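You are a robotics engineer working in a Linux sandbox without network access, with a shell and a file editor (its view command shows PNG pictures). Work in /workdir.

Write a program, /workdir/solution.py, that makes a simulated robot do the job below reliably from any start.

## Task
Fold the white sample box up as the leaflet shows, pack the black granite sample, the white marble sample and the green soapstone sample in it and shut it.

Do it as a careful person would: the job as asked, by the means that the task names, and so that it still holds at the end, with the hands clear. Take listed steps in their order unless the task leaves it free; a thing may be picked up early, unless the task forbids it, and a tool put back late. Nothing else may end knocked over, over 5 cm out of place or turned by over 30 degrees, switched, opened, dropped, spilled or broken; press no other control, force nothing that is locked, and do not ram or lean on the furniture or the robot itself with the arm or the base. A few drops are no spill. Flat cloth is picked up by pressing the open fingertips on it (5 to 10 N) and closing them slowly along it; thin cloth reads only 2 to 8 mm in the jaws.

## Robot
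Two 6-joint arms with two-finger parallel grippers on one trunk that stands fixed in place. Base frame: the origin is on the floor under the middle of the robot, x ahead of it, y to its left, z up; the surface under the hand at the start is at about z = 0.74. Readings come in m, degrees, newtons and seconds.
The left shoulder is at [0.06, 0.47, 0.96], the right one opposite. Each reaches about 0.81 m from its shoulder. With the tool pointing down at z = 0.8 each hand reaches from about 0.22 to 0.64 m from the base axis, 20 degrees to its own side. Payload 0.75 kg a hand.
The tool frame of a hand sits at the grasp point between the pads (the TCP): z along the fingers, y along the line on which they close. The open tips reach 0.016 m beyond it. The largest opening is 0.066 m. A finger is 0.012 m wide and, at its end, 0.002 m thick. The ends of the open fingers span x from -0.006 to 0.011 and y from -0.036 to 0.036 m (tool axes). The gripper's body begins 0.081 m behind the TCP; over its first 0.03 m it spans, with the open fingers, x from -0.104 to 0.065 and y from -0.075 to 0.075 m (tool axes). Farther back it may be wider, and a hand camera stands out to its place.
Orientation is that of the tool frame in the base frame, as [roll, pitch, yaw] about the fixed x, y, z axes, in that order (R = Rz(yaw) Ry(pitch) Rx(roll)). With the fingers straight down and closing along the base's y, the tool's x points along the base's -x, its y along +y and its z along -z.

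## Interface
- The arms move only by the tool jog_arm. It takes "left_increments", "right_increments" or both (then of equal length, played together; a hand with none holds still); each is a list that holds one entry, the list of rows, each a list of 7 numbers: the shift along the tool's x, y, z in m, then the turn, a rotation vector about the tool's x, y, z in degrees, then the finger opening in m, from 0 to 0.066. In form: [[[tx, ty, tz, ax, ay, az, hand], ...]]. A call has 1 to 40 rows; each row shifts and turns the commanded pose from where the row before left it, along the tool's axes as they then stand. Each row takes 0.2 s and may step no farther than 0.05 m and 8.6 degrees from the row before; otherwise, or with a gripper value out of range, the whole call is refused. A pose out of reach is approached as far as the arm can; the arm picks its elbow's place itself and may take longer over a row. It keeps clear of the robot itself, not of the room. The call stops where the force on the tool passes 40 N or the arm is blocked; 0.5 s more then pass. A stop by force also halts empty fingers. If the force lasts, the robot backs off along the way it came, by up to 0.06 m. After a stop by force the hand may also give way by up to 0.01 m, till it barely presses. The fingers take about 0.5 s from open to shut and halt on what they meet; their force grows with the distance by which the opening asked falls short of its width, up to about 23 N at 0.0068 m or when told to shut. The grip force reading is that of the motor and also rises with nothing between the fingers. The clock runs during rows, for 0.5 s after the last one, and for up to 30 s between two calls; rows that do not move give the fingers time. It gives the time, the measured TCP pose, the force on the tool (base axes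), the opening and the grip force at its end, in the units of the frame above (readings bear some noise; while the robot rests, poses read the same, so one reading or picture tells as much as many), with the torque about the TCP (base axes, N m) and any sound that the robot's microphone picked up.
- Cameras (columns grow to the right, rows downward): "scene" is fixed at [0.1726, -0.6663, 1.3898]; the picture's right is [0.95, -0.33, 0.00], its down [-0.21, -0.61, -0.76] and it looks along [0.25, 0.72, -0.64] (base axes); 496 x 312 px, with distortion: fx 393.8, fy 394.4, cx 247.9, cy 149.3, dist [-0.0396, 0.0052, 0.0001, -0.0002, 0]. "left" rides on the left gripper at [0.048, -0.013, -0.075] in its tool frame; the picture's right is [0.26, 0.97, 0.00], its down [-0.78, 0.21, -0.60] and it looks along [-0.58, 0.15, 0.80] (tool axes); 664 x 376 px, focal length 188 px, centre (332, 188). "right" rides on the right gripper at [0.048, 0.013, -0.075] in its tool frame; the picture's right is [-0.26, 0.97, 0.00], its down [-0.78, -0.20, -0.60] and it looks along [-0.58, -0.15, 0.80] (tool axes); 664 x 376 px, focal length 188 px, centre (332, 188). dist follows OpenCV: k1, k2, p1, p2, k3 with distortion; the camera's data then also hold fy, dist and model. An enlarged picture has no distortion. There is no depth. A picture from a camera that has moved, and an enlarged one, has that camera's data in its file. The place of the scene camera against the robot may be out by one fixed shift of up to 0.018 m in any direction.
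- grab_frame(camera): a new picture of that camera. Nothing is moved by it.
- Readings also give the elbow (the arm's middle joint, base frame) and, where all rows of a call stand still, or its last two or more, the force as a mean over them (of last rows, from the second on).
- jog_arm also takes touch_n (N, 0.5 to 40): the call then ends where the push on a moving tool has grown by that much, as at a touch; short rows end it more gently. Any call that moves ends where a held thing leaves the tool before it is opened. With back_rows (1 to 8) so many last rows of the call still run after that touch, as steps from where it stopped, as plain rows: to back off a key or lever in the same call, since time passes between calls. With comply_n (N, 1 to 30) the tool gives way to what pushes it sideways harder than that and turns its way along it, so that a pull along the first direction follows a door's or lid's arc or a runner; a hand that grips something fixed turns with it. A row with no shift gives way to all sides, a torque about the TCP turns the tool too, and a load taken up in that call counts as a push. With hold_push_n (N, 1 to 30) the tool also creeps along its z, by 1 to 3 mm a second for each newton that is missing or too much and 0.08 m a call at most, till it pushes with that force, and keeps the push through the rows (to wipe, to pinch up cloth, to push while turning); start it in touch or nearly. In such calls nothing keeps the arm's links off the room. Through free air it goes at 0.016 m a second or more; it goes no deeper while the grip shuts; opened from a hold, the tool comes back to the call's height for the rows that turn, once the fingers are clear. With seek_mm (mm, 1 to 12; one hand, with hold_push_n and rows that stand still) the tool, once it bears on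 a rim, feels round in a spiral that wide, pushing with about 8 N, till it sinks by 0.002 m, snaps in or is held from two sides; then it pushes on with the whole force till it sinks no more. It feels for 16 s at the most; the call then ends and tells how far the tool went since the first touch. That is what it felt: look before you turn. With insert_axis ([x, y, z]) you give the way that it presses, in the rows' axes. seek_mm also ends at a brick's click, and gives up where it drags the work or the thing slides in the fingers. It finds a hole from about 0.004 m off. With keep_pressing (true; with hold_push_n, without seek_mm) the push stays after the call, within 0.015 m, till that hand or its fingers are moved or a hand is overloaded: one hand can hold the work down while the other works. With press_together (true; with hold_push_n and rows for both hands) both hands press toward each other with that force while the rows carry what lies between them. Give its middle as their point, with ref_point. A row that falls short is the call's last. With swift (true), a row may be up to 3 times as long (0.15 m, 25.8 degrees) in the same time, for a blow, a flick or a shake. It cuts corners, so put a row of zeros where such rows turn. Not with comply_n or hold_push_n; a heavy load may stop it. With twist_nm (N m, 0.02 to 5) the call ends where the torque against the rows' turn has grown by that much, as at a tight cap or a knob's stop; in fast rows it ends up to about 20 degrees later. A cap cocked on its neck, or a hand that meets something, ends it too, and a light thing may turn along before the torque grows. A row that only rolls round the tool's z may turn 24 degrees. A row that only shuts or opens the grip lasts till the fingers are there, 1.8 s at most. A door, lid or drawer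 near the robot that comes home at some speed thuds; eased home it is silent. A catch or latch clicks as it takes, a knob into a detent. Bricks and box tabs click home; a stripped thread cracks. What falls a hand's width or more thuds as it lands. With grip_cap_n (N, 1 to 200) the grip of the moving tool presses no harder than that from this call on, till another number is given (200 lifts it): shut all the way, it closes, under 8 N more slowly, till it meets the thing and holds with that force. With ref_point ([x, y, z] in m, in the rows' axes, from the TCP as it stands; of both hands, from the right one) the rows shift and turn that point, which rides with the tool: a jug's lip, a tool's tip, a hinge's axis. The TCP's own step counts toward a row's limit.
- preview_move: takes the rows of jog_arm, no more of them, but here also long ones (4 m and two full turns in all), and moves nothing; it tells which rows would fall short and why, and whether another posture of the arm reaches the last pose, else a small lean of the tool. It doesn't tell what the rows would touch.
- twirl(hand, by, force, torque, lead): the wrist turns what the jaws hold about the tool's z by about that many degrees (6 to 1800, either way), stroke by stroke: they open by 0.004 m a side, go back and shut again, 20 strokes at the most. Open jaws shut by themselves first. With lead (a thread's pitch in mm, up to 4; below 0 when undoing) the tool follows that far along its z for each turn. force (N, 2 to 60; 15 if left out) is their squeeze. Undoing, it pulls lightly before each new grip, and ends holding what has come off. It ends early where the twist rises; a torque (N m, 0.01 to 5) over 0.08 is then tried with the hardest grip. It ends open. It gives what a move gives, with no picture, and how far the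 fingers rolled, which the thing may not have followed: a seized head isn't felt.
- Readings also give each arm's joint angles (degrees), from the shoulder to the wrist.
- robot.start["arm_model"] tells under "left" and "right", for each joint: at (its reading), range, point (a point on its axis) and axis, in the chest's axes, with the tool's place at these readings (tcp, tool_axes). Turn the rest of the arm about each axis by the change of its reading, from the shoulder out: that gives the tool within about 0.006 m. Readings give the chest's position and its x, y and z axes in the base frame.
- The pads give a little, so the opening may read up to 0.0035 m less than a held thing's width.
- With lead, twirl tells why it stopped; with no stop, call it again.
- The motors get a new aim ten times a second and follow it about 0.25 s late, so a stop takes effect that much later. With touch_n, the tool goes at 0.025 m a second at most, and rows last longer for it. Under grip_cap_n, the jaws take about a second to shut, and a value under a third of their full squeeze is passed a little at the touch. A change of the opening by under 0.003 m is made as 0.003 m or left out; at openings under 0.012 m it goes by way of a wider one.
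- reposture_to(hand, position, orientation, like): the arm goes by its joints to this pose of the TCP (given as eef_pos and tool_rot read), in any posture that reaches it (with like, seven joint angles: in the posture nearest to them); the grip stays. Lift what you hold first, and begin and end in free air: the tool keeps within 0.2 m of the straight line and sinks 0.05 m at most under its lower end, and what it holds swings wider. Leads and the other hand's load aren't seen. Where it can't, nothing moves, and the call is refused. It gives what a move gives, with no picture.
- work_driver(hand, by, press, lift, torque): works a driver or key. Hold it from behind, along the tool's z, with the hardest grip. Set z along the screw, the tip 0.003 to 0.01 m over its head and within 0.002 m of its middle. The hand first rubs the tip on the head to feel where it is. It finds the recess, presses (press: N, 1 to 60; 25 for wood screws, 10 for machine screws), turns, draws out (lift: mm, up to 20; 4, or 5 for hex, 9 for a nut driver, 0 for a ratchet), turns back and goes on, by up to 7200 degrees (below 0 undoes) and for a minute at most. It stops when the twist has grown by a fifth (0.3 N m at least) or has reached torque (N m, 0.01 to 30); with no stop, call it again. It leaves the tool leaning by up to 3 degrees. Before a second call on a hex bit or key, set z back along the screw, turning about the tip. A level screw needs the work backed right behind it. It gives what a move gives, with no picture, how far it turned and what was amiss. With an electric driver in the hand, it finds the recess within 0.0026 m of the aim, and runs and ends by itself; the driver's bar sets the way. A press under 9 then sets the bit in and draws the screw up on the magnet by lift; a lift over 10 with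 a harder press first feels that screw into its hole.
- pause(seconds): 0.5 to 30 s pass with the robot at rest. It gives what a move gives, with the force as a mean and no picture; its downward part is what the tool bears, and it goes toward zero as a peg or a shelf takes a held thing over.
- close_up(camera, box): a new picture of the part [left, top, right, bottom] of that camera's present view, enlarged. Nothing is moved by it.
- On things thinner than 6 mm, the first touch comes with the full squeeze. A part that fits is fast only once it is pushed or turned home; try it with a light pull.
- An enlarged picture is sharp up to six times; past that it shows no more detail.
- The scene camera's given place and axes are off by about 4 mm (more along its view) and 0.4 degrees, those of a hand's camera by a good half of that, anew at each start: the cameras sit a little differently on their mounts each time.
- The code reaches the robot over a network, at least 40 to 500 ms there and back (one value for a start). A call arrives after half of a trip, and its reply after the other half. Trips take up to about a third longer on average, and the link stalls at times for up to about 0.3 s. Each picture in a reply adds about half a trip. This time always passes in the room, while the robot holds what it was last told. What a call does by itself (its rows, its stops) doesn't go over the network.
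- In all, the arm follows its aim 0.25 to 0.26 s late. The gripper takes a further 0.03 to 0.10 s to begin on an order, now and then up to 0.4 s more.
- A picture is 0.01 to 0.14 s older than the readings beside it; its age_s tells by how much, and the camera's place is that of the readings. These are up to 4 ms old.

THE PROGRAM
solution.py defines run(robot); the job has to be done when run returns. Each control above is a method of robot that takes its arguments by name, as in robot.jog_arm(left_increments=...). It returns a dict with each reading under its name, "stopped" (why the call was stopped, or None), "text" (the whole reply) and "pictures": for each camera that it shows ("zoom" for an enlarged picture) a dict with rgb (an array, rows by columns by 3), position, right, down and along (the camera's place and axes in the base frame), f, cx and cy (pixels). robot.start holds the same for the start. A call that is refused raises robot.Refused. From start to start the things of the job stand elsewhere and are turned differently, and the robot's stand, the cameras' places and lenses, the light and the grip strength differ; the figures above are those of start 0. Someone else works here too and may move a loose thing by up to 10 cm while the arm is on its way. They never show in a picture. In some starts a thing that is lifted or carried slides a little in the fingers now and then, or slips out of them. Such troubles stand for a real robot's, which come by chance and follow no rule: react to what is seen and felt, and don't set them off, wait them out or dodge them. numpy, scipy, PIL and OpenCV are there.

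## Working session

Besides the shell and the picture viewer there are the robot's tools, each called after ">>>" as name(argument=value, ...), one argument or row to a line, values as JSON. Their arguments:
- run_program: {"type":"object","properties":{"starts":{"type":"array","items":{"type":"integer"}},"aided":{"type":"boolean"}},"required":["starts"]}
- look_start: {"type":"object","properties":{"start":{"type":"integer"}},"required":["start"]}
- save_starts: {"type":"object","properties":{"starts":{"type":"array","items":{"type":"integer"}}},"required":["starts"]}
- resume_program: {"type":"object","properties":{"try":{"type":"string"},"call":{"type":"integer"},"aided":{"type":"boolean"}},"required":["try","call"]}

Start 0 reads:
t: 0.0
left_eef_pos: [0.4108, 0.3679, 1.0203]
left_tool_rot: [179.6, -1.1, 179.8]
left_wrist_force: [0.3, 0.3, 1.1]
left_moment: [0.0, 0.03, -0.02]
left_finger_gap: 0.0659
left_grip_force: 0.1
left_joint angles: [16.2, 2.3, 0.0, 94.9, 0.0, 84.0, 16.0]
left_elbow: [0.1292, 0.4499, 1.2569]
right_eef_pos: [0.3502, -0.0276, 0.9987]
right_tool_rot: [-178.8, -0.8, -179.6]
right_wrist_force: [-0.2, 0.6, 0.4]
right_moment: [0.01, 0.01, 0.01]
right_finger_gap: 0.0659
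right_grip_force: 0.0
right_joint angles: [56.7, 39.9, 0.0, 41.3, 0.0, 100.4, 56.2]
right_elbow: [0.1901, -0.271, 1.152]
chest position: [-0.0001, 0.0002, 0.9601]
chest axes: [[1.0, -0.0004, 0.0], [0.0004, 1.0, 0.0], [0.0, 0.0, 1.0]]
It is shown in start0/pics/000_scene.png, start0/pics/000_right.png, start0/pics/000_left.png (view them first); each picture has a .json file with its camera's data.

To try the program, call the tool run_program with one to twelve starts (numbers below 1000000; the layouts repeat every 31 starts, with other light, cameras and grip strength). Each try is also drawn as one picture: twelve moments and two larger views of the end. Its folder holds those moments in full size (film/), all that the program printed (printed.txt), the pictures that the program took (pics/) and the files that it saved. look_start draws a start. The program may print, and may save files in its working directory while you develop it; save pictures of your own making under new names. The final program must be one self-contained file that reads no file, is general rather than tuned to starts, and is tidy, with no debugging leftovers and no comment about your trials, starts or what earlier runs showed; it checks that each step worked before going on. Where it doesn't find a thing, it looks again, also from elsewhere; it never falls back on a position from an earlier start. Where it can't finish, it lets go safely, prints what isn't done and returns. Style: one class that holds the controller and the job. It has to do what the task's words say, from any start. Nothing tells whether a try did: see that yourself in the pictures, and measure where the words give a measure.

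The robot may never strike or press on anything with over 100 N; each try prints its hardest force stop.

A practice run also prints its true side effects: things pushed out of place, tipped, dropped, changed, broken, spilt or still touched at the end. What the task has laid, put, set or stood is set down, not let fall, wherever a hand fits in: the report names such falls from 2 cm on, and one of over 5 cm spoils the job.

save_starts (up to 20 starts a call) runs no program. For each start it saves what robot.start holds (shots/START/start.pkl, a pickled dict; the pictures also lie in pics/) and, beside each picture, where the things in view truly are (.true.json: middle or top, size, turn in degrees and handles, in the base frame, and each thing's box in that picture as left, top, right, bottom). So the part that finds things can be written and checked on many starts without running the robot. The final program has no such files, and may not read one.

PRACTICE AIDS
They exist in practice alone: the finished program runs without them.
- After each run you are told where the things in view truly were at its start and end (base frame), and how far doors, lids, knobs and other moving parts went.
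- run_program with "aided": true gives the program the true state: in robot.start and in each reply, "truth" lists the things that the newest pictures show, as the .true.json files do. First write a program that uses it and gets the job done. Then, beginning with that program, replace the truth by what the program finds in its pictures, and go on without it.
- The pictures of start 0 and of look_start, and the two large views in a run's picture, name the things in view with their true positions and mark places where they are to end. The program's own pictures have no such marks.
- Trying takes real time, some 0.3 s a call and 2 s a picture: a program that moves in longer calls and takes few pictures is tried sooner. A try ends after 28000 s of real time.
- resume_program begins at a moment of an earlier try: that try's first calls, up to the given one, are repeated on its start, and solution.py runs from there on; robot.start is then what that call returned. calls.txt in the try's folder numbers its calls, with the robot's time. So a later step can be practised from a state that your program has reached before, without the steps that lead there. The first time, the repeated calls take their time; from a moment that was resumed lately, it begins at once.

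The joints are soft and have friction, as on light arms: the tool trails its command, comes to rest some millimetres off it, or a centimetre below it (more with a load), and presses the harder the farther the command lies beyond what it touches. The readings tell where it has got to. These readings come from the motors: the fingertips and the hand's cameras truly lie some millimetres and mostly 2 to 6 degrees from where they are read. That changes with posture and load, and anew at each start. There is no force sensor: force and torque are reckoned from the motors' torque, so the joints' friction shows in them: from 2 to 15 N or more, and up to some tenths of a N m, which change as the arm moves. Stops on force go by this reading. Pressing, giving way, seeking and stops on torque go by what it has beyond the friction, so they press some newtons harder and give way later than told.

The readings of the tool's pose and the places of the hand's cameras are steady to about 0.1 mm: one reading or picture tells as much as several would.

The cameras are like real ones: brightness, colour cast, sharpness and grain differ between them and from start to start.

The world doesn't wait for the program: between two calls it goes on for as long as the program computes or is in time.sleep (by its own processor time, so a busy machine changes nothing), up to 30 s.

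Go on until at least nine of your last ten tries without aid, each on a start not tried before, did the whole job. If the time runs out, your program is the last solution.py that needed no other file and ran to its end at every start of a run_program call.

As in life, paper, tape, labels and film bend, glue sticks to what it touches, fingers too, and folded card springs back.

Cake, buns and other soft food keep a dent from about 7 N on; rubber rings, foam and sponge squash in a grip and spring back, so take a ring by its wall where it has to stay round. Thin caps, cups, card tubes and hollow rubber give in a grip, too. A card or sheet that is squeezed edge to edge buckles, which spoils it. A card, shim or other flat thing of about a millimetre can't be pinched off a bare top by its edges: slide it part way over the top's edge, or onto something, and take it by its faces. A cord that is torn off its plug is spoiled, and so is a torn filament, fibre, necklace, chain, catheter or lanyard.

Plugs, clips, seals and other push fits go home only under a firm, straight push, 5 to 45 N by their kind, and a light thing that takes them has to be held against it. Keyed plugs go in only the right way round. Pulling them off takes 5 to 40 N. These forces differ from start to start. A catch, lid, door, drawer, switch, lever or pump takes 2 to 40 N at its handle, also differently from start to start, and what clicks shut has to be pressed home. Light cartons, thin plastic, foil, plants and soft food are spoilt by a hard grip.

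```bash
cd /workdir; ls -laR . | head -50; cat start0/pics/*.json; nproc; free -g; python3 -V
```

```text
.:
total 16
drwxr-xr-x  4 agent agent 4096 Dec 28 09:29 .
drwxr-xr-x 22 root  root  4096 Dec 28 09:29 ..
drwxr-xr-x  2 agent agent 4096 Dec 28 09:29 pics
drwxr-xr-x  3 agent agent 4096 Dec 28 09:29 start0

./pics:
total 8
drwxr-xr-x 2 agent agent 4096 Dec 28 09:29 .
drwxr-xr-x 4 agent agent 4096 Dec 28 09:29 ..

./start0:
total 12
drwxr-xr-x 3 agent agent 4096 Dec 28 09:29 .
drwxr-xr-x 4 agent agent 4096 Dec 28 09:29 ..
drwxr-xr-x 2 agent agent 4096 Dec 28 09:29 pics

./start0/pics:
total 928
drwxr-xr-x 2 agent agent   4096 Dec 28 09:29 .
drwxr-xr-x 3 agent agent   4096 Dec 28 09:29 ..
-rw-r--r-- 1 agent agent    198 Jan  1  1970 000_left.json
-rw-r--r-- 1 agent agent 305569 Jan  1  1970 000_left.png
-rw-r--r-- 1 agent agent    198 Jan  1  1970 000_right.json
-rw-r--r-- 1 agent agent 392724 Jan  1  1970 000_right.png
-rw-r--r-- 1 agent agent    278 Jan  1  1970 000_scene.json
-rw-r--r-- 1 agent agent 228720 Jan  1  1970 000_scene.png
{"position": [0.3647, 0.3547, 1.0946], "right": [-0.2551, 0.9669, 0.0111], "down": [0.7875, 0.2011, 0.5826], "along": [0.5609, 0.1573, -0.8127], "f": 188.0, "cx": 332.0, "cy": 188.0, "age_s": 0.027}{"position": [0.303, -0.0148, 1.074], "right": [0.2461, 0.9689, -0.0246], "down": [0.7868, -0.1849, 0.5889], "along": [0.566, -0.1643, -0.8079], "f": 188.0, "cx": 332.0, "cy": 188.0, "age_s": 0.036}{"position": [0.1726, -0.6663, 1.3898], "right": [0.9453, -0.3261, 0.0], "down": [-0.2103, -0.6096, -0.7643], "along": [0.2492, 0.7225, -0.6449], "f": 393.8, "cx": 247.9, "cy": 149.3, "fy": 394.4, "dist": [-0.0396, 0.0052, 0.0001, -0.0002, 0], "model": "radial", "age_s": 0.036}2
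               total        used        free      shared  buff/cache   available
Mem:               3           0           3           0           0           3
Swap:              0           0           0
Python 3.13.15
```

View /workdir/start0/pics/000_scene.png

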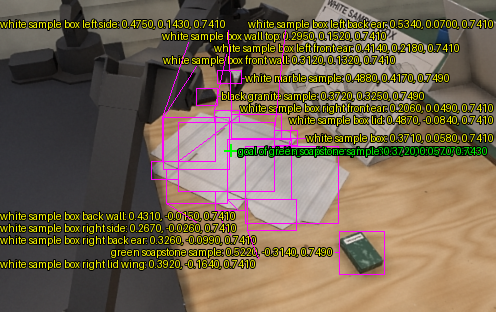

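View /workdir/start0/pics/000_right.png

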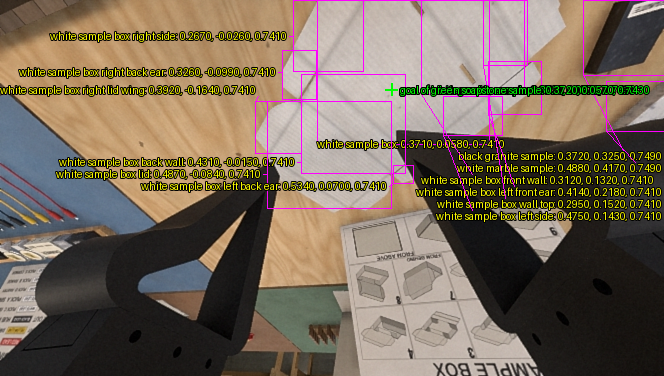

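View /workdir/start0/pics/000_left.png

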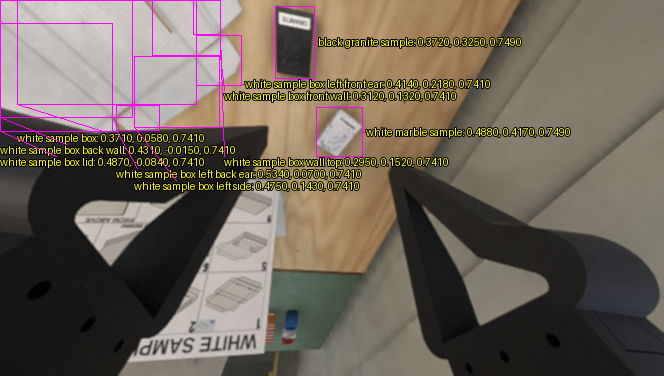

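>>> save_starts(
  starts=[0,1,2,3,4,5,6,7,8,9,10,11,12,13,14,15,16,17,18,19],
)

```text
shots/0: start.pkl, pics/000_scene.true.json, pics/000_right.true.json, pics/000_left.true.json
shots/1: start.pkl, pics/000_scene.true.json, pics/000_right.true.json, pics/000_left.true.json
shots/2: start.pkl, pics/000_scene.true.json, pics/000_right.true.json, pics/000_left.true.json
shots/3: start.pkl, pics/000_scene.true.json, pics/000_right.true.json, pics/000_left.true.json
shots/4: start.pkl, pics/000_scene.true.json, pics/000_right.true.json, pics/000_left.true.json
shots/5: start.pkl, pics/000_scene.true.json, pics/000_right.true.json, pics/000_left.true.json
shots/6: start.pkl, pics/000_scene.true.json, pics/000_right.true.json, pics/000_left.true.json
shots/7: start.pkl, pics/000_scene.true.json, pics/000_right.true.json, pics/000_left.true.json
shots/8: start.pkl, pics/000_scene.true.json, pics/000_right.true.json, pics/000_left.true.json
shots/9: start.pkl, pics/000_scene.true.json, pics/000_right.true.json, pics/000_left.true.json
shots/10: start.pkl, pics/000_scene.true.json, pics/000_right.true.json, pics/000_left.true.json
shots/11: start.pkl, pics/000_scene.true.json, pics/000_right.true.json, pics/000_left.true.json
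shots/12: start.pkl, pics/000_scene.true.json, pics/000_right.true.json, pics/000_left.true.json
shots/13: start.pkl, pics/000_scene.true.json, pics/000_right.true.json, pics/000_left.true.json
shots/14: start.pkl, pics/000_scene.true.json, pics/000_right.true.json, pics/000_left.true.json
shots/15: start.pkl, pics/000_scene.true.json, pics/000_right.true.json, pics/000_left.true.json
shots/16: start.pkl, pics/000_scene.true.json, pics/000_right.true.json, pics/000_left.true.json
shots/17: start.pkl, pics/000_scene.true.json, pics/000_right.true.json, pics/000_left.true.json
shots/18: start.pkl, pics/000_scene.true.json, pics/000_right.true.json, pics/000_left.true.json
shots/19: start.pkl, pics/000_scene.true.json, pics/000_right.true.json, pics/000_left.true.json
```

```bash
cd /workdir; ls -R shots | head -40; cat shots/0/pics/*scene.true.json; python3 -c "
import pickle
d=pickle.load(open('shots/0/start.pkl','rb'))
for k,v in d.items():
    if k!='pictures': print(k,':',v)
print(d['pictures'].keys())
"; pip list 2>/dev/null
```

```text
shots:
0
1
10
11
12
13
14
15
16
17
18
19
2
3
4
5
6
7
8
9

shots/0:
pics
start.pkl

shots/0/pics:
000_left.json
000_left.png
000_left.true.json
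000_right.json
000_right.png
000_right.true.json
000_scene.json
000_scene.png
000_scene.true.json

shots/1:
pics
start.pkl
{"time_s": 0.0, "things": [{"name": "white sample box", "centre": [0.371, 0.058, 0.741], "size": [0.223, 0.143, 0.003], "yaw": -141.0, "tilt": 0, "foot_top_z": [0.74, 0.743], "box": [178, 122, 274, 191]}, {"name": "black granite sample", "centre": [0.372, 0.325, 0.749], "size": [0.05, 0.075, 0.018], "yaw": -87.0, "tilt": 0, "foot_top_z": [0.74, 0.758], "box": [196, 88, 217, 105]}, {"name": "white sample box inside", "top": [0.372, 0.057, 0.743], "size": [0.196, 0.106], "yaw": -141.0}, {"name": "white marble sample", "centre": [0.488, 0.417, 0.749], "size": [0.05, 0.075, 0.018], "yaw": -115.0, "tilt": 0, "foot_top_z": [0.74, 0.758], "box": [217, 70, 241, 83]}, {"name": "green soapstone sample", "centre": [0.522, -0.314, 0.749], "size": [0.05, 0.075, 0.018], "yaw": -177.0, "tilt": 0, "foot_top_z": [0.74, 0.758], "box": [339, 231, 384, 274]}, {"name": "white sample box right back ear", "centre": [0.326, -0.099, 0.741], "handles": [[0.341, -0.111, 0.741]], "moves": "turns", "axis": [-0.78, -0.63, 0.0], "pivot": [0.31, -0.08, 0.741], "now": 0.0, "shut_open": [90.0, 0.0], "box": [215, 191, 245, 210]}, {"name": "white sample box back wall", "centre": [0.431, -0.015, 0.741], "moves": "turns", "axis": [-0.78, -0.63, 0.0], "pivot": [0.416, 0.003, 0.741], "now": -0.0, "shut_open": [90.0, 0.0], "box": [227, 139, 291, 199]}, {"name": "white sample box right side", "centre": [0.267, -0.026, 0.741], "moves": "turns", "axis": [-0.63, 0.78, 0.0], "pivot": [0.285, -0.012, 0.741], "now": 0.0, "shut_open": [90.0, 0.0], "box": [166, 169, 227, 203]}, {"name": "white sample box right lid wing", "centre": [0.392, -0.164, 0.741], "handles": [[0.389, -0.18, 0.741]], "moves":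 "turns", "axis": [-0.63, 0.78, 0.0], "pivot": [0.404, -0.151, 0.741], "now": 0.0, "shut_open": [90.0, 0.0], "box": [247, 199, 296, 230]}, {"name": "white sample box lid", "centre": [0.487, -0.084, 0.741], "moves": "turns", "axis": [-0.78, -0.63, 0.0], "pivot": [0.445, -0.032, 0.741], "now": -0.0, "shut_open": [90.0, 0.0], "box": [245, 146, 338, 223]}, {"name": "white sample box right front ear", "centre": [0.206, 0.049, 0.741], "handles": [[0.195, 0.069, 0.741]], "moves": "turns", "axis": [0.78, 0.63, 0.0], "pivot": [0.224, 0.026, 0.741], "now": -0.0, "shut_open": [90.0, 0.0], "box": [151, 161, 178, 179]}, {"name": "white sample box front wall", "centre": [0.312, 0.132, 0.741], "moves": "turns", "axis": [0.78, 0.63, 0.0], "pivot": [0.326, 0.114, 0.741], "now": -0.0, "shut_open": [90.0, 0.0], "box": [163, 117, 229, 169]}, {"name": "white sample box left front ear", "centre": [0.414, 0.218, 0.741], "handles": [[0.393, 0.229, 0.741]], "moves": "turns", "axis": [0.78, 0.63, 0.0], "pivot": [0.433, 0.196, 0.741], "now": -0.0, "shut_open": [90.0, 0.0], "box": [214, 110, 239, 122]}, {"name": "white sample box wall top", "centre": [0.295, 0.152, 0.741], "moves": "turns", "axis": [0.78, 0.63, 0.0], "pivot": [0.298, 0.149, 0.741], "now": -0.0, "shut_open": [90.0, 0.0], "box": [162, 117, 215, 161]}, {"name": "white sample box left back ear", "centre": [0.534, 0.07, 0.741], "handles": [[0.539, 0.049, 0.741]], "moves": "turns", "axis": [-0.78, -0.63, 0.0], "pivot": [0.519, 0.09, 0.741], "now": 0.0, "shut_open": [90.0, 0.0], "box": [274, 130, 297, 145]}, {"name": "white sample box left side", "centre": [0.475, 0.143, 0.741], "moves": "turns", "axis": [0.63, -0.78, 0.0], "pivot": [0.458, 0.129, 0.741], "now": 0.0, "shut_open": [90.0, 0.0], "box": [231, 114, 281, 138]}]}stopped : None
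text : t: 0.0
left_eef_pos: [0.4108, 0.3679, 1.0203]
left_tool_rot: [179.6, -1.1, 179.8]
left_wrist_force: [0.3, 0.3, 1.1]
left_moment: [0.0, 0.03, -0.02]
left_finger_gap: 0.0659
left_grip_force: 0.1
left_joint angles: [16.2, 2.3, 0.0, 94.9, 0.0, 84.0, 16.0]
left_elbow: [0.1292, 0.4499, 1.2569]
right_eef_pos: [0.3502, -0.0276, 0.9987]
right_tool_rot: [-178.8, -0.8, -179.6]
right_wrist_force: [-0.2, 0.6, 0.4]
right_moment: [0.01, 0.01, 0.01]
right_finger_gap: 0.0659
right_grip_force: 0.0
right_joint angles: [56.7, 39.9, 0.0, 41.3, 0.0, 100.4, 56.2]
right_elbow: [0.1901, -0.271, 1.152]
chest position: [-0.0001, 0.0002, 0.9601]
chest axes: [[1.0, -0.0004, 0.0], [0.0004, 1.0, 0.0], [0.0, 0.0, 1.0]]
t : 0.0
left_eef_pos : [0.4108, 0.3679, 1.0203]
left_tool_rot : [179.6, -1.1, 179.8]
left_wrist_force : [0.3, 0.3, 1.1]
left_moment : [0.0, 0.03, -0.02]
left_finger_gap : 0.0659
left_grip_force : 0.1
left_joint angles : [16.2, 2.3, 0.0, 94.9, 0.0, 84.0, 16.0]
left_elbow : [0.1292, 0.4499, 1.2569]
right_eef_pos : [0.3502, -0.0276, 0.9987]
right_tool_rot : [-178.8, -0.8, -179.6]
right_wrist_force : [-0.2, 0.6, 0.4]
right_moment : [0.01, 0.01, 0.01]
right_finger_gap : 0.0659
right_grip_force : 0.0
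right_joint angles : [56.7, 39.9, 0.0, 41.3, 0.0, 100.4, 56.2]
right_elbow : [0.1901, -0.271, 1.152]
chest position : [-0.0001, 0.0002, 0.9601]
chest axes : [[1.0, -0.0004, 0.0], [0.0004, 1.0, 0.0], [0.0, 0.0, 1.0]]
arm_model : {'left': {'at': [16.22, 2.28, 0.0, 94.92, -0.04, 83.96, 16.02], 'range': [[-175.0, 175.0], [-104.0, 70.0], [0.0, 0.0], [2.0, 178.0], [-175.0, 175.0], [-105.0, 126.0], [-175.0, 175.0]], 'point': [[0.06, 0.47, -0.048], [0.06, 0.47, 0.0], [0.06, 0.47, 0.0], [0.1286, 0.45, 0.2974], [0.3191, 0.3946, 0.2724], [0.4144, 0.3669, 0.2598], [0.4124, 0.3676, 0.1551]], 'axis': [[0.0, 0.0, -1.0], [0.2794, 0.9602, 0.0], [0.0, 0.0, 0.0], [0.2794, 0.9602, 0.0], [-0.9526, 0.2772, 0.1252], [0.2795, 0.9602, 0.0007], [0.0191, -0.0063, 0.9998]], 'slides': [False, False, False, False, False, False, False], 'tcp': [0.4106, 0.3682, 0.0601], 'tool_axes': [[-0.9998, 0.0028, 0.0183], [0.0029, 1.0, 0.0063], [-0.0183, 0.0063, -0.9998]]}, 'right': {'at': [56.75, 39.85, 0.0, 41.29, 0.03, 100.35, 56.25], 'range': [[-175.0, 175.0], [-104.0, 70.0], [0.0, 0.0], [2.0, 178.0], [-175.0, 175.0], [-105.0, 126.0], [-175.0, 175.0]], 'point': [[0.06, -0.47, -0.0481], [0.06, -0.47, 0.0], [0.06, -0.47, 0.0], [0.1905, -0.271, 0.1921], [0.2988, -0.1058, 0.223], [0.353, -0.0231, 0.2384], [0.3515, -0.0254, 0.1337]], 'axis': [[0.0, 0.0, 1.0], [-0.8363, 0.5483, 0.0], [0.0, 0.0, 0.0], [-0.8363, 0.5483, 0.0], [0.5418, 0.8263, 0.1541], [-0.8363, 0.5483, 0.0006], [-0.0147, -0.0214, -0.9997]], 'slides': [False, False, False, False, False, False, False], 'tcp': [0.3502, -0.0274, 0.0387], 'tool_axes': [[-0.9999, -0.0079, 0.0141], [-0.0082, 0.9997, -0.0213], [-0.014, -0.0214, -0.9997]]}}
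dict_keys(['scene', 'right', 'left'])
```

>>> save_starts(
  starts=[20,21,22,23,24,25,26,27,28,29,30],
)

```text
shots/20: start.pkl, pics/000_scene.true.json, pics/000_right.true.json, pics/000_left.true.json
shots/21: start.pkl, pics/000_scene.true.json, pics/000_right.true.json, pics/000_left.true.json
shots/22: start.pkl, pics/000_scene.true.json, pics/000_right.true.json, pics/000_left.true.json
shots/23: start.pkl, pics/000_scene.true.json, pics/000_right.true.json, pics/000_left.true.json
shots/24: start.pkl, pics/000_scene.true.json, pics/000_right.true.json, pics/000_left.true.json
shots/25: start.pkl, pics/000_scene.true.json, pics/000_right.true.json, pics/000_left.true.json
shots/26: start.pkl, pics/000_scene.true.json, pics/000_right.true.json, pics/000_left.true.json
shots/27: start.pkl, pics/000_scene.true.json, pics/000_right.true.json, pics/000_left.true.json
shots/28: start.pkl, pics/000_scene.true.json, pics/000_right.true.json, pics/000_left.true.json
shots/29: start.pkl, pics/000_scene.true.json, pics/000_right.true.json, pics/000_left.true.json
shots/30: start.pkl, pics/000_scene.true.json, pics/000_right.true.json, pics/000_left.true.json
```

```bash
cd /workdir; mkdir -p tools view; cat > tools/mont.py <<'E'
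import sys
from PIL import Image, ImageDraw
def mont(files,out,cols=3,scale=1.0,labels=None):
    ims=[Image.open(f).convert('RGB') for f in files]
    w=max(i.width for i in ims);h=max(i.height for i in ims)
    w=int(w*scale);h=int(h*scale)
    rows=(len(ims)+cols-1)//cols
    M=Image.new('RGB',(w*cols,h*rows))
    for k,i in enumerate(ims):
        i=i.resize((int(i.width*scale),int(i.height*scale)),Image.LANCZOS)
        d=ImageDraw.Draw(i); t=labels[k] if labels else '/'.join(files[k].split('/')[-3:]); d.rectangle([0,0,6*len(t)+4,12],fill=(0,0,0)); d.text((2,0),t,fill=(255,255,0))
        M.paste(i,((k%cols)*w,(k//cols)*h))
    M.save(out)
if __name__=='__main__':
    mont(sys.argv[4:],sys.argv[1],int(sys.argv[2]),float(sys.argv[3]))
E
python3 tools/mont.py view/a.png 4 1.0 $(for i in $(seq 0 15); do echo shots/$i/pics/000_scene.png; done); python3 -c "import numpy,scipy,cv2;print(numpy.__version__,scipy.__version__,cv2.__version__)"; python3 -c "import mujoco"; python3 -c "import matplotlib"
```

```text
2.3.5 1.16.1 4.12.0Traceback (most recent call last):
  File "<string>", line 1, in <module>
    import matplotlib
ModuleNotFoundError: No module named 'matplotlib'
```

View /workdir/view/a.png

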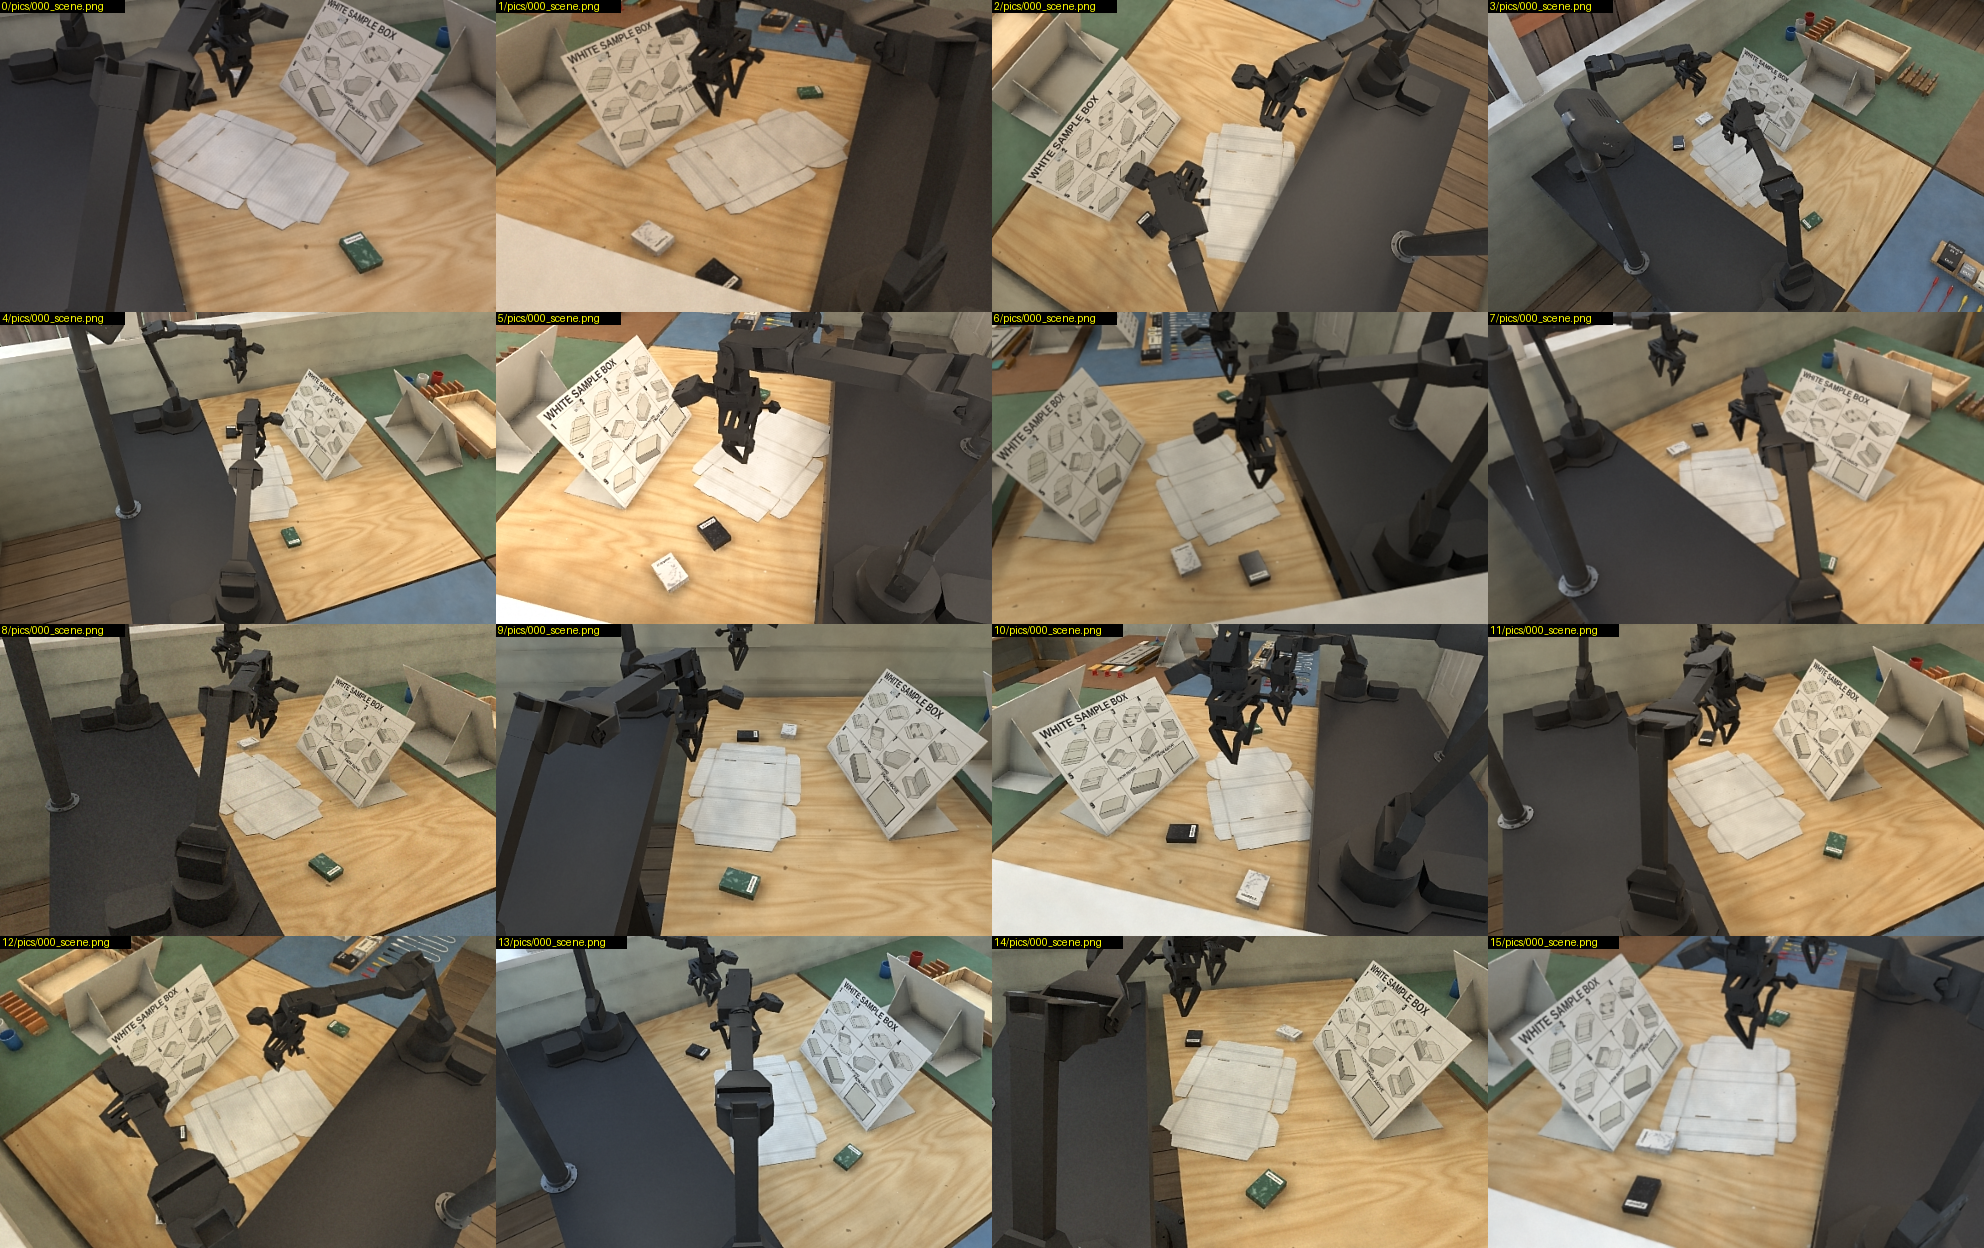

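```bash
cd /workdir; cat shots/3/pics/000_scene.true.json | python3 -c "
import json,sys
for t in json.load(sys.stdin)['things']: print(t)"; cat shots/4/pics/000_scene.true.json | python3 -c "
import json,sys
for t in json.load(sys.stdin)['things']:
  if 'leaf' in t['name']: print(t)"
cat > solution.py <<'E'
import numpy as np
from scipy.spatial.transform import Rotation as R
def run(robot):
    print(robot.start.keys())
    r=robot.close_up(camera='scene',box=[320,30,496,141])
    r=robot.close_up(camera='scene',box=[320,110,496,221])
    r=robot.close_up(camera='scene',box=[170,100,330,240])
    r=robot.reposture_to(hand='right',position=[0.45,0.05,1.0],orientation=[180,-30,180])
    print(r['text'])
    r=robot.grab_frame(camera='right')
    print(r['text'])
    print({k:(v if k!='rgb' else v.shape) for k,v in r['pictures']['right'].items()})
    print(r.get('truth'))
E
```

```text
{'name': 'white sample box', 'centre': [0.405, 0.0, 0.741], 'size': [0.223, 0.143, 0.003], 'yaw': -9.0, 'tilt': 0, 'foot_top_z': [0.74, 0.743], 'box': [229, 148, 275, 195]}
{'name': 'black granite sample', 'centre': [0.312, 0.329, 0.749], 'size': [0.05, 0.075, 0.018], 'yaw': -43.0, 'tilt': 0, 'foot_top_z': [0.74, 0.758], 'box': [185, 135, 197, 151]}
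{'name': 'white sample box inside', 'top': [0.405, 0.001, 0.743], 'size': [0.196, 0.106], 'yaw': -9.0}
{'name': 'white marble sample', 'centre': [0.494, 0.339, 0.749], 'size': [0.05, 0.075, 0.018], 'yaw': -98.0, 'tilt': 0, 'foot_top_z': [0.74, 0.758], 'box': [207, 112, 226, 127]}
{'name': 'green soapstone sample', 'centre': [0.366, -0.353, 0.749], 'size': [0.05, 0.075, 0.018], 'yaw': -104.0, 'tilt': 0, 'foot_top_z': [0.74, 0.758], 'box': [312, 212, 335, 232]}
{'name': 'white sample box lid flap', 'centre': [0.448, 0.264, 0.741], 'handles': [[0.449, 0.275, 0.741]], 'moves': 'turns', 'axis': [0.99, -0.16, 0.0], 'pivot': [0.445, 0.246, 0.741], 'now': 0.0, 'shut_open': [90.0, 0.0], 'box': [204, 123, 235, 147]}
{'name': 'white sample box lid', 'centre': [0.434, 0.181, 0.741], 'moves': 'turns', 'axis': [0.99, -0.16, 0.0], 'pivot': [0.423, 0.115, 0.741], 'now': 0.0, 'shut_open': [90.0, 0.0], 'box': [205, 129, 259, 166]}
{'name': 'white sample box left lid wing', 'centre': [0.312, 0.203, 0.741], 'handles': [[0.302, 0.215, 0.741]], 'moves': 'turns', 'axis': [0.16, 0.99, 0.0], 'pivot': [0.328, 0.198, 0.741], 'now': 0.0, 'shut_open': [90.0, 0.0], 'box': [201, 149, 222, 166]}
{'name': 'white sample box left front ear', 'centre': [0.257, -0.074, 0.741], 'handles': [[0.263, -0.098, 0.741]], 'moves': 'turns', 'axis': [-0.99, 0.16, 0.0], 'pivot': [0.261, -0.046, 0.741], 'now': -0.0, 'shut_open': [90.0, 0.0], 'box': [243, 194, 260, 207]}
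{'name': 'white sample box left side', 'centre': [0.272, 0.021, 0.741], 'moves': 'turns', 'axis': [0.16, 0.99, 0.0], 'pivot': [0.295, 0.018, 0.741], 'now': 0.0, 'shut_open': [90.0, 0.0], 'box': [221, 173, 250, 200]}
{'name': 'white sample box front wall', 'centre': [0.39, -0.093, 0.741], 'moves': 'turns', 'axis': [-0.99, 0.16, 0.0], 'pivot': [0.393, -0.071, 0.741], 'now': -0.0, 'shut_open': [90.0, 0.0], 'box': [251, 179, 273, 201]}
{'name': 'white sample box wall top', 'centre': [0.386, -0.119, 0.741], 'moves': 'turns', 'axis': [-0.99, 0.16, 0.0], 'pivot': [0.386, -0.115, 0.741], 'now': -0.0, 'shut_open': [90.0, 0.0], 'box': [259, 191, 273, 201]}
{'name': 'white sample box inner wall', 'centre': [0.382, -0.144, 0.741], 'handles': [[0.379, -0.158, 0.741]], 'moves': 'turns', 'axis': [-0.99, 0.16, 0.0], 'pivot': [0.385, -0.122, 0.741], 'now': 0.0, 'shut_open': [90.0, 0.0], 'box': [260, 180, 293, 209]}
{'name': 'white sample box back wall', 'centre': [0.42, 0.093, 0.741], 'moves': 'turns', 'axis': [0.99, -0.16, 0.0], 'pivot': [0.416, 0.071, 0.741], 'now': -0.0, 'shut_open': [90.0, 0.0], 'box': [223, 142, 264, 172]}
{'name': 'white sample box left back ear', 'centre': [0.288, 0.114, 0.741], 'handles': [[0.3, 0.131, 0.741]], 'moves': 'turns', 'axis': [0.99, -0.16, 0.0], 'pivot': [0.283, 0.089, 0.741], 'now': 0.0, 'shut_open': [90.0, 0.0], 'box': [216, 166, 229, 178]}
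{'name': 'leaflet', 'centre': [0.698, 0.13, 0.873], 'size': [0.42, 0.193, 0.265], 'yaw': -97.0, 'tilt': 0, 'foot_top_z': [0.74, 1.005], 'box': [233, 47, 326, 153]}
{'name': 'leaflet', 'centre': [0.637, 0.223, 0.873], 'size': [0.42, 0.193, 0.265], 'yaw': -82.0, 'tilt': 0, 'foot_top_z': [0.74, 1.005], 'box': [279, 56, 367, 169]}
```

>>> run_program(
  starts=[9],
  aided=true,
)

```text
start 9: the program crashed; ended at 1 s after 4 calls; force stops 0; side effects: none; picture: runs/003_start9/film.png
truly, at the start (base frame, m): white sample box middle [0.417, 0.181, 0.741], turned 170.0 degrees; black granite sample middle [0.429, 0.393, 0.749], turned 86.0 degrees; white sample box inside top [0.417, 0.179, 0.743], turned 170.0 degrees; white marble sample middle [0.576, 0.423, 0.749], turned 166.0 degrees; green soapstone sample middle [0.381, -0.205, 0.749], turned 68.0 degrees; white sample box right lid wing middle [0.263, 0.019, 0.741], turned to 0.0 degrees (shut 90.0, open 0.0); white sample box right back ear middle [0.269, 0.111, 0.741], turned to 0.0 degrees (shut 90.0, open 0.0); white sample box lid middle [0.386, 0.0, 0.741], turned to -0.0 degrees (shut 90.0, open 0.0); white sample box back wall middle [0.401, 0.088, 0.741], turned to -0.0 degrees (shut 90.0, open 0.0); white sample box lid flap middle [0.372, -0.083, 0.741], turned to 0.0 degrees (shut 90.0, open 0.0); white sample box right side middle [0.285, 0.204, 0.741], turned to 0.0 degrees (shut 90.0, open 0.0); white sample box inner wall middle [0.441, 0.324, 0.741], turned to 0.0 degrees (shut 90.0, open 0.0); white sample box wall top middle [0.437, 0.3, 0.741], turned to -0.0 degrees (shut 90.0, open 0.0); white sample box front wall middle [0.433, 0.274, 0.741], turned to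 -0.0 degrees (shut 90.0, open 0.0); white sample box left lid wing middle [0.508, -0.023, 0.741], turned to 0.0 degrees (shut 90.0, open 0.0); white sample box right front ear middle [0.301, 0.299, 0.741], turned to -0.0 degrees (shut 90.0, open 0.0)
truly, at the end (base frame, m): white sample box middle [0.417, 0.181, 0.741], turned 170.0 degrees; black granite sample middle [0.429, 0.393, 0.749], turned 86.0 degrees; white sample box inside top [0.417, 0.179, 0.743], turned 170.0 degrees; white marble sample middle [0.576, 0.423, 0.749], turned 166.0 degrees; green soapstone sample middle [0.381, -0.205, 0.749], turned 68.0 degrees; white sample box right lid wing middle [0.263, 0.019, 0.741], turned to 0.0 degrees (shut 90.0, open 0.0); white sample box right back ear middle [0.269, 0.111, 0.741], turned to 0.0 degrees (shut 90.0, open 0.0); white sample box lid middle [0.386, 0.0, 0.741], turned to -0.0 degrees (shut 90.0, open 0.0); white sample box back wall middle [0.401, 0.088, 0.741], turned to -0.0 degrees (shut 90.0, open 0.0); white sample box lid flap middle [0.372, -0.083, 0.741], turned to 0.0 degrees (shut 90.0, open 0.0); white sample box right side middle [0.285, 0.204, 0.741], turned to 0.0 degrees (shut 90.0, open 0.0); white sample box inner wall middle [0.441, 0.324, 0.741], turned to 0.0 degrees (shut 90.0, open 0.0); white sample box wall top middle [0.437, 0.3, 0.741], turned to -0.0 degrees (shut 90.0, open 0.0); white sample box front wall middle [0.433, 0.274, 0.741], turned to -0.0 degrees (shut 90.0, open 0.0); white sample box left lid wing middle [0.508, -0.023, 0.741], turned to 0.0 degrees (shut 90.0, open 0.0); white sample box right front ear middle [0.301, 0.299, 0.741], turned to -0.0 degrees (shut 90.0, open 0.0)
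truly, parts that move: white sample box right lid wing turns from 90 (shut) to 0 (open) degrees: 0 at the start, 0 to 0 on the way, 0 at the end; white sample box right back ear turns from 90 (shut) to 0 (open) degrees: 0 at the start, 0 to 0 on the way, 0 at the end; white sample box lid turns from 90 (shut) to 0 (open) degrees: -0 at the start, -0 to -0 on the way, -0 at the end; white sample box back wall turns from 90 (shut) to 0 (open) degrees: -0 at the start, -0 to -0 on the way, -0 at the end; white sample box lid flap turns from 90 (shut) to 0 (open) degrees: 0 at the start, 0 to 0 on the way, 0 at the end; white sample box right side turns from 90 (shut) to 0 (open) degrees: 0 at the start, 0 to 0 on the way, 0 at the end; white sample box inner wall turns from 90 (shut) to 0 (open) degrees: 0 at the start, 0 to 0 on the way, 0 at the end; white sample box wall top turns from 90 (shut) to 0 (open) degrees: -0 at the start, -0 to -0 on the way, -0 at the end
dict_keys(['stopped', 'text', 't', 'left_eef_pos', 'left_tool_rot', 'left_wrist_force', 'left_moment', 'left_finger_gap', 'left_grip_force', 'left_joint angles', 'left_elbow', 'right_eef_pos', 'right_tool_rot', 'right_wrist_force', 'right_moment', 'right_finger_gap', 'right_grip_force', 'right_joint angles', 'right_elbow', 'chest position', 'chest axes', 'truth', 'pictures', 'arm_model'])
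Traceback (most recent call last):
  File "solution.py", line 8, in run
    r=robot.reposture_to(hand='right',position=[0.45,0.05,1.0],orientation=[180,-30,180])
Refused: it found no way there; nothing moved
```

```bash
cd /workdir; ls -R runs/003_start9 | head -50; cat runs/003_start9/calls.txt; python3 tools/mont.py view/a.png 2 1.0 runs/003_start9/pics/00[123]*.png
```

```text
runs/003_start9:
calls.txt
film
film.png
pics
printed.txt
solution.py

runs/003_start9/film:
00_0s.png
01_0s.png
02_0s.png
03_0s.png
04_0s.png
05_0s.png
06_1s.png
07_1s.png
08_1s.png
09_1s.png
10_1s.png
11_1s.png

runs/003_start9/pics:
000_left.json
000_left.png
000_right.json
000_right.png
000_scene.json
000_scene.png
001_zoom.json
001_zoom.png
002_zoom.json
002_zoom.png
003_zoom.json
003_zoom.png
1 0.1 s close_up
2 0.3 s close_up
3 0.4 s close_up
```

View /workdir/view/a.png

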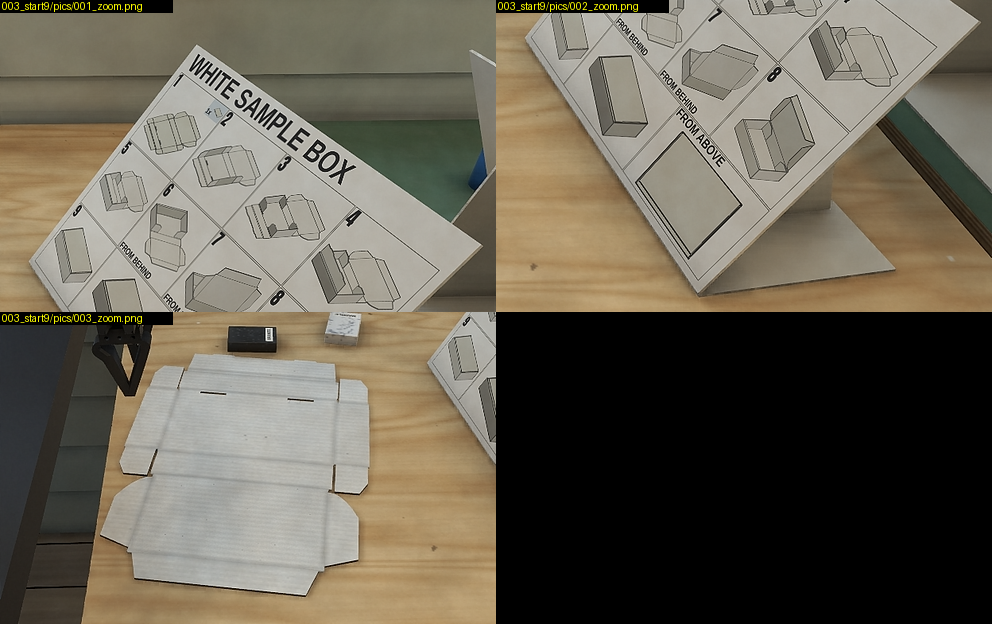

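```bash
cd /workdir; cat > solution.py <<'E'
import numpy as np
from scipy.spatial.transform import Rotation as R
def pose(r,h): return np.array(r[h+'_eef_pos']),R.from_euler('xyz',r[h+'_tool_rot'],degrees=True)
def rows(p0,r0,p1,r1,g):
    rv=(r0.inv()*r1).as_rotvec()
    n=int(max(1,np.ceil(np.linalg.norm(p1-p0)/0.03),np.ceil(np.degrees(np.linalg.norm(rv))/8)))
    out=[]
    for i in range(n):
        ri=r0*R.from_rotvec(rv*i/n)
        out.append(list(ri.inv().apply((p1-p0)/n))+list(np.degrees(rv/n))+[g])
    return out
def run(robot):
    p,q=pose(robot.start,'left')
    r=robot.jog_arm(left_increments=[rows(p,q,np.array([0.5,0.2,1.03]),R.from_euler('xyz',[180,10,180],degrees=True),0.066)])
    print(r['text'])
    r=robot.grab_frame(camera='left')
    print(r['text'])
    print({k:(v if k!='rgb' else v.shape) for k,v in r['pictures']['left'].items()})
    print(r.get('truth'))
    # leaflet by scene camera
    for x in range(320,480,55):
        for y in range(40,200,40):
            robot.close_up(camera='scene',box=[x,y,x+70,y+44])
E
```

```text
(no output)
```

>>> run_program(
  starts=[9],
  aided=true,
)

```text
start 9: the program crashed; ended at 3 s after 11 calls; force stops 0; side effects: none; picture: runs/004_start9/film.png
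truly, at the start (base frame, m): white sample box middle [0.417, 0.181, 0.741], turned 170.0 degrees; black granite sample middle [0.429, 0.393, 0.749], turned 86.0 degrees; white sample box inside top [0.417, 0.179, 0.743], turned 170.0 degrees; white marble sample middle [0.576, 0.423, 0.749], turned 166.0 degrees; green soapstone sample middle [0.381, -0.205, 0.749], turned 68.0 degrees; white sample box right lid wing middle [0.263, 0.019, 0.741], turned to 0.0 degrees (shut 90.0, open 0.0); white sample box right back ear middle [0.269, 0.111, 0.741], turned to 0.0 degrees (shut 90.0, open 0.0); white sample box lid middle [0.386, 0.0, 0.741], turned to -0.0 degrees (shut 90.0, open 0.0); white sample box back wall middle [0.401, 0.088, 0.741], turned to -0.0 degrees (shut 90.0, open 0.0); white sample box lid flap middle [0.372, -0.083, 0.741], turned to 0.0 degrees (shut 90.0, open 0.0); white sample box right side middle [0.285, 0.204, 0.741], turned to 0.0 degrees (shut 90.0, open 0.0); white sample box inner wall middle [0.441, 0.324, 0.741], turned to 0.0 degrees (shut 90.0, open 0.0); white sample box wall top middle [0.437, 0.3, 0.741], turned to -0.0 degrees (shut 90.0, open 0.0); white sample box front wall middle [0.433, 0.274, 0.741], turned to -0.0 degrees (shut 90.0, open 0.0); white sample box left lid wing middle [0.508, -0.023, 0.741], turned to 0.0 degrees (shut 90.0, open 0.0); white sample box right front ear middle [0.301, 0.299, 0.741], turned to -0.0 degrees (shut 90.0, open 0.0)
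truly, at the end (base frame, m): white sample box middle [0.417, 0.181, 0.741], turned 170.0 degrees; black granite sample middle [0.429, 0.393, 0.749], turned 86.0 degrees; white sample box inside top [0.417, 0.179, 0.743], turned 170.0 degrees; white marble sample middle [0.576, 0.423, 0.749], turned 166.0 degrees; green soapstone sample middle [0.381, -0.205, 0.749], turned 68.0 degrees; white sample box right lid wing middle [0.263, 0.019, 0.741], turned to 0.0 degrees (shut 90.0, open 0.0); white sample box right back ear middle [0.269, 0.111, 0.741], turned to 0.0 degrees (shut 90.0, open 0.0); white sample box lid middle [0.386, 0.0, 0.741], turned to -0.0 degrees (shut 90.0, open 0.0); white sample box back wall middle [0.401, 0.088, 0.741], turned to -0.0 degrees (shut 90.0, open 0.0); white sample box lid flap middle [0.372, -0.083, 0.741], turned to 0.0 degrees (shut 90.0, open 0.0); white sample box right side middle [0.285, 0.204, 0.741], turned to 0.0 degrees (shut 90.0, open 0.0); white sample box left side middle [0.549, 0.158, 0.741], turned to 0.0 degrees (shut 90.0, open 0.0); white sample box left lid wing middle [0.508, -0.023, 0.741], turned to 0.0 degrees (shut 90.0, open 0.0); white sample box left front ear middle [0.565, 0.254, 0.741], turned to -0.0 degrees (shut 90.0, open 0.0); white sample box front wall middle [0.433, 0.274, 0.741], turned to -0.0 degrees (shut 90.0, open 0.0); white sample box wall top middle [0.437, 0.3, 0.741], turned to -0.0 degrees (shut 90.0, open 0.0)
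truly, parts that move: white sample box right lid wing turns from 90 (shut) to 0 (open) degrees: 0 at the start, 0 to 0 on the way, 0 at the end; white sample box right back ear turns from 90 (shut) to 0 (open) degrees: 0 at the start, 0 to 0 on the way, 0 at the end; white sample box lid turns from 90 (shut) to 0 (open) degrees: -0 at the start, -0 to -0 on the way, -0 at the end; white sample box back wall turns from 90 (shut) to 0 (open) degrees: -0 at the start, -0 to -0 on the way, -0 at the end; white sample box lid flap turns from 90 (shut) to 0 (open) degrees: 0 at the start, 0 to 0 on the way, 0 at the end; white sample box right side turns from 90 (shut) to 0 (open) degrees: 0 at the start, 0 to 0 on the way, 0 at the end; white sample box inner wall turns from 90 (shut) to 0 (open) degrees: 0 at the start, 0 to 0 on the way, 0 at the end; white sample box wall top turns from 90 (shut) to 0 (open) degrees: -0 at the start, -0 to -0 on the way, -0 at the end
, 0.741], 'now': 0.0, 'shut_open': [90.0, 0.0]}, {'name': 'white sample box lid', 'centre': [0.386, 0.0, 0.741], 'moves': 'turns', 'axis': [-0.99, 0.17, 0.0], 'pivot': [0.397, 0.066, 0.741], 'now': -0.0, 'shut_open': [90.0, 0.0]}, {'name': 'white sample box back wall', 'centre': [0.401, 0.088, 0.741], 'moves': 'turns', 'axis': [-0.99, 0.17, 0.0], 'pivot': [0.405, 0.11, 0.741], 'now': -0.0, 'shut_open': [90.0, 0.0]}, {'name': 'white sample box lid flap', 'centre': [0.372, -0.083, 0.741], 'handles': [[0.37, -0.094, 0.741]], 'moves': 'turns', 'axis': [-0.99, 0.17, 0.0], 'pivot': [0.375, -0.065, 0.741], 'now': 0.0, 'shut_open': [90.0, 0.0]}, {'name': 'white sample box right side', 'centre': [0.285, 0.204, 0.741], 'moves': 'turns', 'axis': [0.17, 0.99, 0.0], 'pivot': [0.307, 0.2, 0.741], 'now': 0.0, 'shut_open':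 [90.0, 0.0]}, {'name': 'white sample box left side', 'centre': [0.549, 0.158, 0.741], 'moves': 'turns', 'axis': [-0.17, -0.99, 0.0], 'pivot': [0.527, 0.162, 0.741], 'now': 0.0, 'shut_open': [90.0, 0.0]}, {'name': 'white sample box left lid wing', 'centre': [0.508, -0.023, 0.741], 'handles': [[0.518, -0.035, 0.741]], 'moves': 'turns', 'axis': [-0.17, -0.99, 0.0], 'pivot': [0.491, -0.018, 0.741], 'now': 0.0, 'shut_open': [90.0, 0.0]}, {'name': 'white sample box left front ear', 'centre': [0.565, 0.254, 0.741], 'handles': [[0.56, 0.277, 0.741]], 'moves': 'turns', 'axis': [0.99, -0.17, 0.0], 'pivot': [0.561, 0.226, 0.741], 'now': -0.0, 'shut_open': [90.0, 0.0]}, {'name': 'white sample box front wall', 'centre': [0.433, 0.274, 0.741], 'moves': 'turns', 'axis': [0.99, -0.17, 0.0], 'pivot': [0.429, 0.252, 0.741], 'now': -0.0, 'shut_open': [90.0, 0.0]}, {'name': 'white sample box wall top', 'centre': [0.437, 0.3, 0.741], 'moves': 'turns', 'axis': [0.99, -0.17, 0.0], 'pivot': [0.436, 0.296, 0.741], 'now': -0.0, 'shut_open': [90.0, 0.0]}]
Traceback (most recent call last):
  File "solution.py", line 23, in run
    robot.close_up(camera='scene',box=[x,y,x+70,y+44])
    ~~~~~~~~~~~~~~^^^^^^^^^^^^^^^^^^^^^^^^^^^^^^^^^^^^
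Refused: 500 is not a number from 0 to 496
```

```bash
cd /workdir; ls runs/004_start9/pics | grep png; head -50 runs/004_start9/printed.txt | cut -c1-200; python3 tools/mont.py view/a.png 3 1.0 runs/004_start9/pics/00[2-9]*.png runs/004_start9/pics/01*.png
```

```text
000_left.png
000_right.png
000_scene.png
002_left.png
003_zoom.png
004_zoom.png
005_zoom.png
006_zoom.png
007_zoom.png
008_zoom.png
009_zoom.png
010_zoom.png
t: 2.0
left_eef_pos: [0.4985, 0.2025, 1.028]
left_tool_rot: [179.7, 9.8, 180.0]
left_wrist_force: [-10.9, 7.2, -4.4]
left_moment: [-0.03, -0.04, -0.1]
left_finger_gap: 0.066
left_grip_force: 0.1
left_joint angles: [33.6, 26.3, 0.0, 59.4, -5.7, 86.3, 33.5]
left_elbow: [0.2149, 0.3669, 1.2031]
right_eef_pos: [0.2853, 0.018, 0.9413]
right_tool_rot: [-178.8, -0.7, -179.5]
right_wrist_force: [1.2, 1.3, -0.3]
right_moment: [-0.05, -0.01, 0.0]
right_finger_gap: 0.066
right_grip_force: 0.1
right_joint angles: [65.2, 41.2, 0.0, 49.8, 0.1, 90.4, 64.6]
right_elbow: [0.162, -0.25, 1.1461]
left joints allow a turn about the tool's z of: [200.0, -140.0]
chest position: [0.0001, 0.0002, 0.9602]
chest axes: [[1.0, 0.0, 0.0], [0.0, 1.0, 0.0], [0.0, 0.0, 1.0]]
taken
{'position': array([0.4391, 0.1894, 1.0927]), 'right': array([-0.2534,  0.9666, -0.0393]), 'down': array([0.6612, 0.2027, 0.7223]), 'along': array([ 0.7061,  0.1569, -0.6905]), 'f': 188.0, 'cx': 332.0
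[{'name': 'white sample box', 'centre': [0.417, 0.181, 0.741], 'size': [0.223, 0.143, 0.003], 'yaw': 170.0, 'tilt': 0, 'foot_top_z': [0.74, 0.743]}, {'name': 'black granite sample', 'centre': [0.429, 
Traceback (most recent call last):
  File "solution.py", line 23, in run
    robot.close_up(camera='scene',box=[x,y,x+70,y+44])
    ~~~~~~~~~~~~~~^^^^^^^^^^^^^^^^^^^^^^^^^^^^^^^^^^^^
Refused: 500 is not a number from 0 to 496
```

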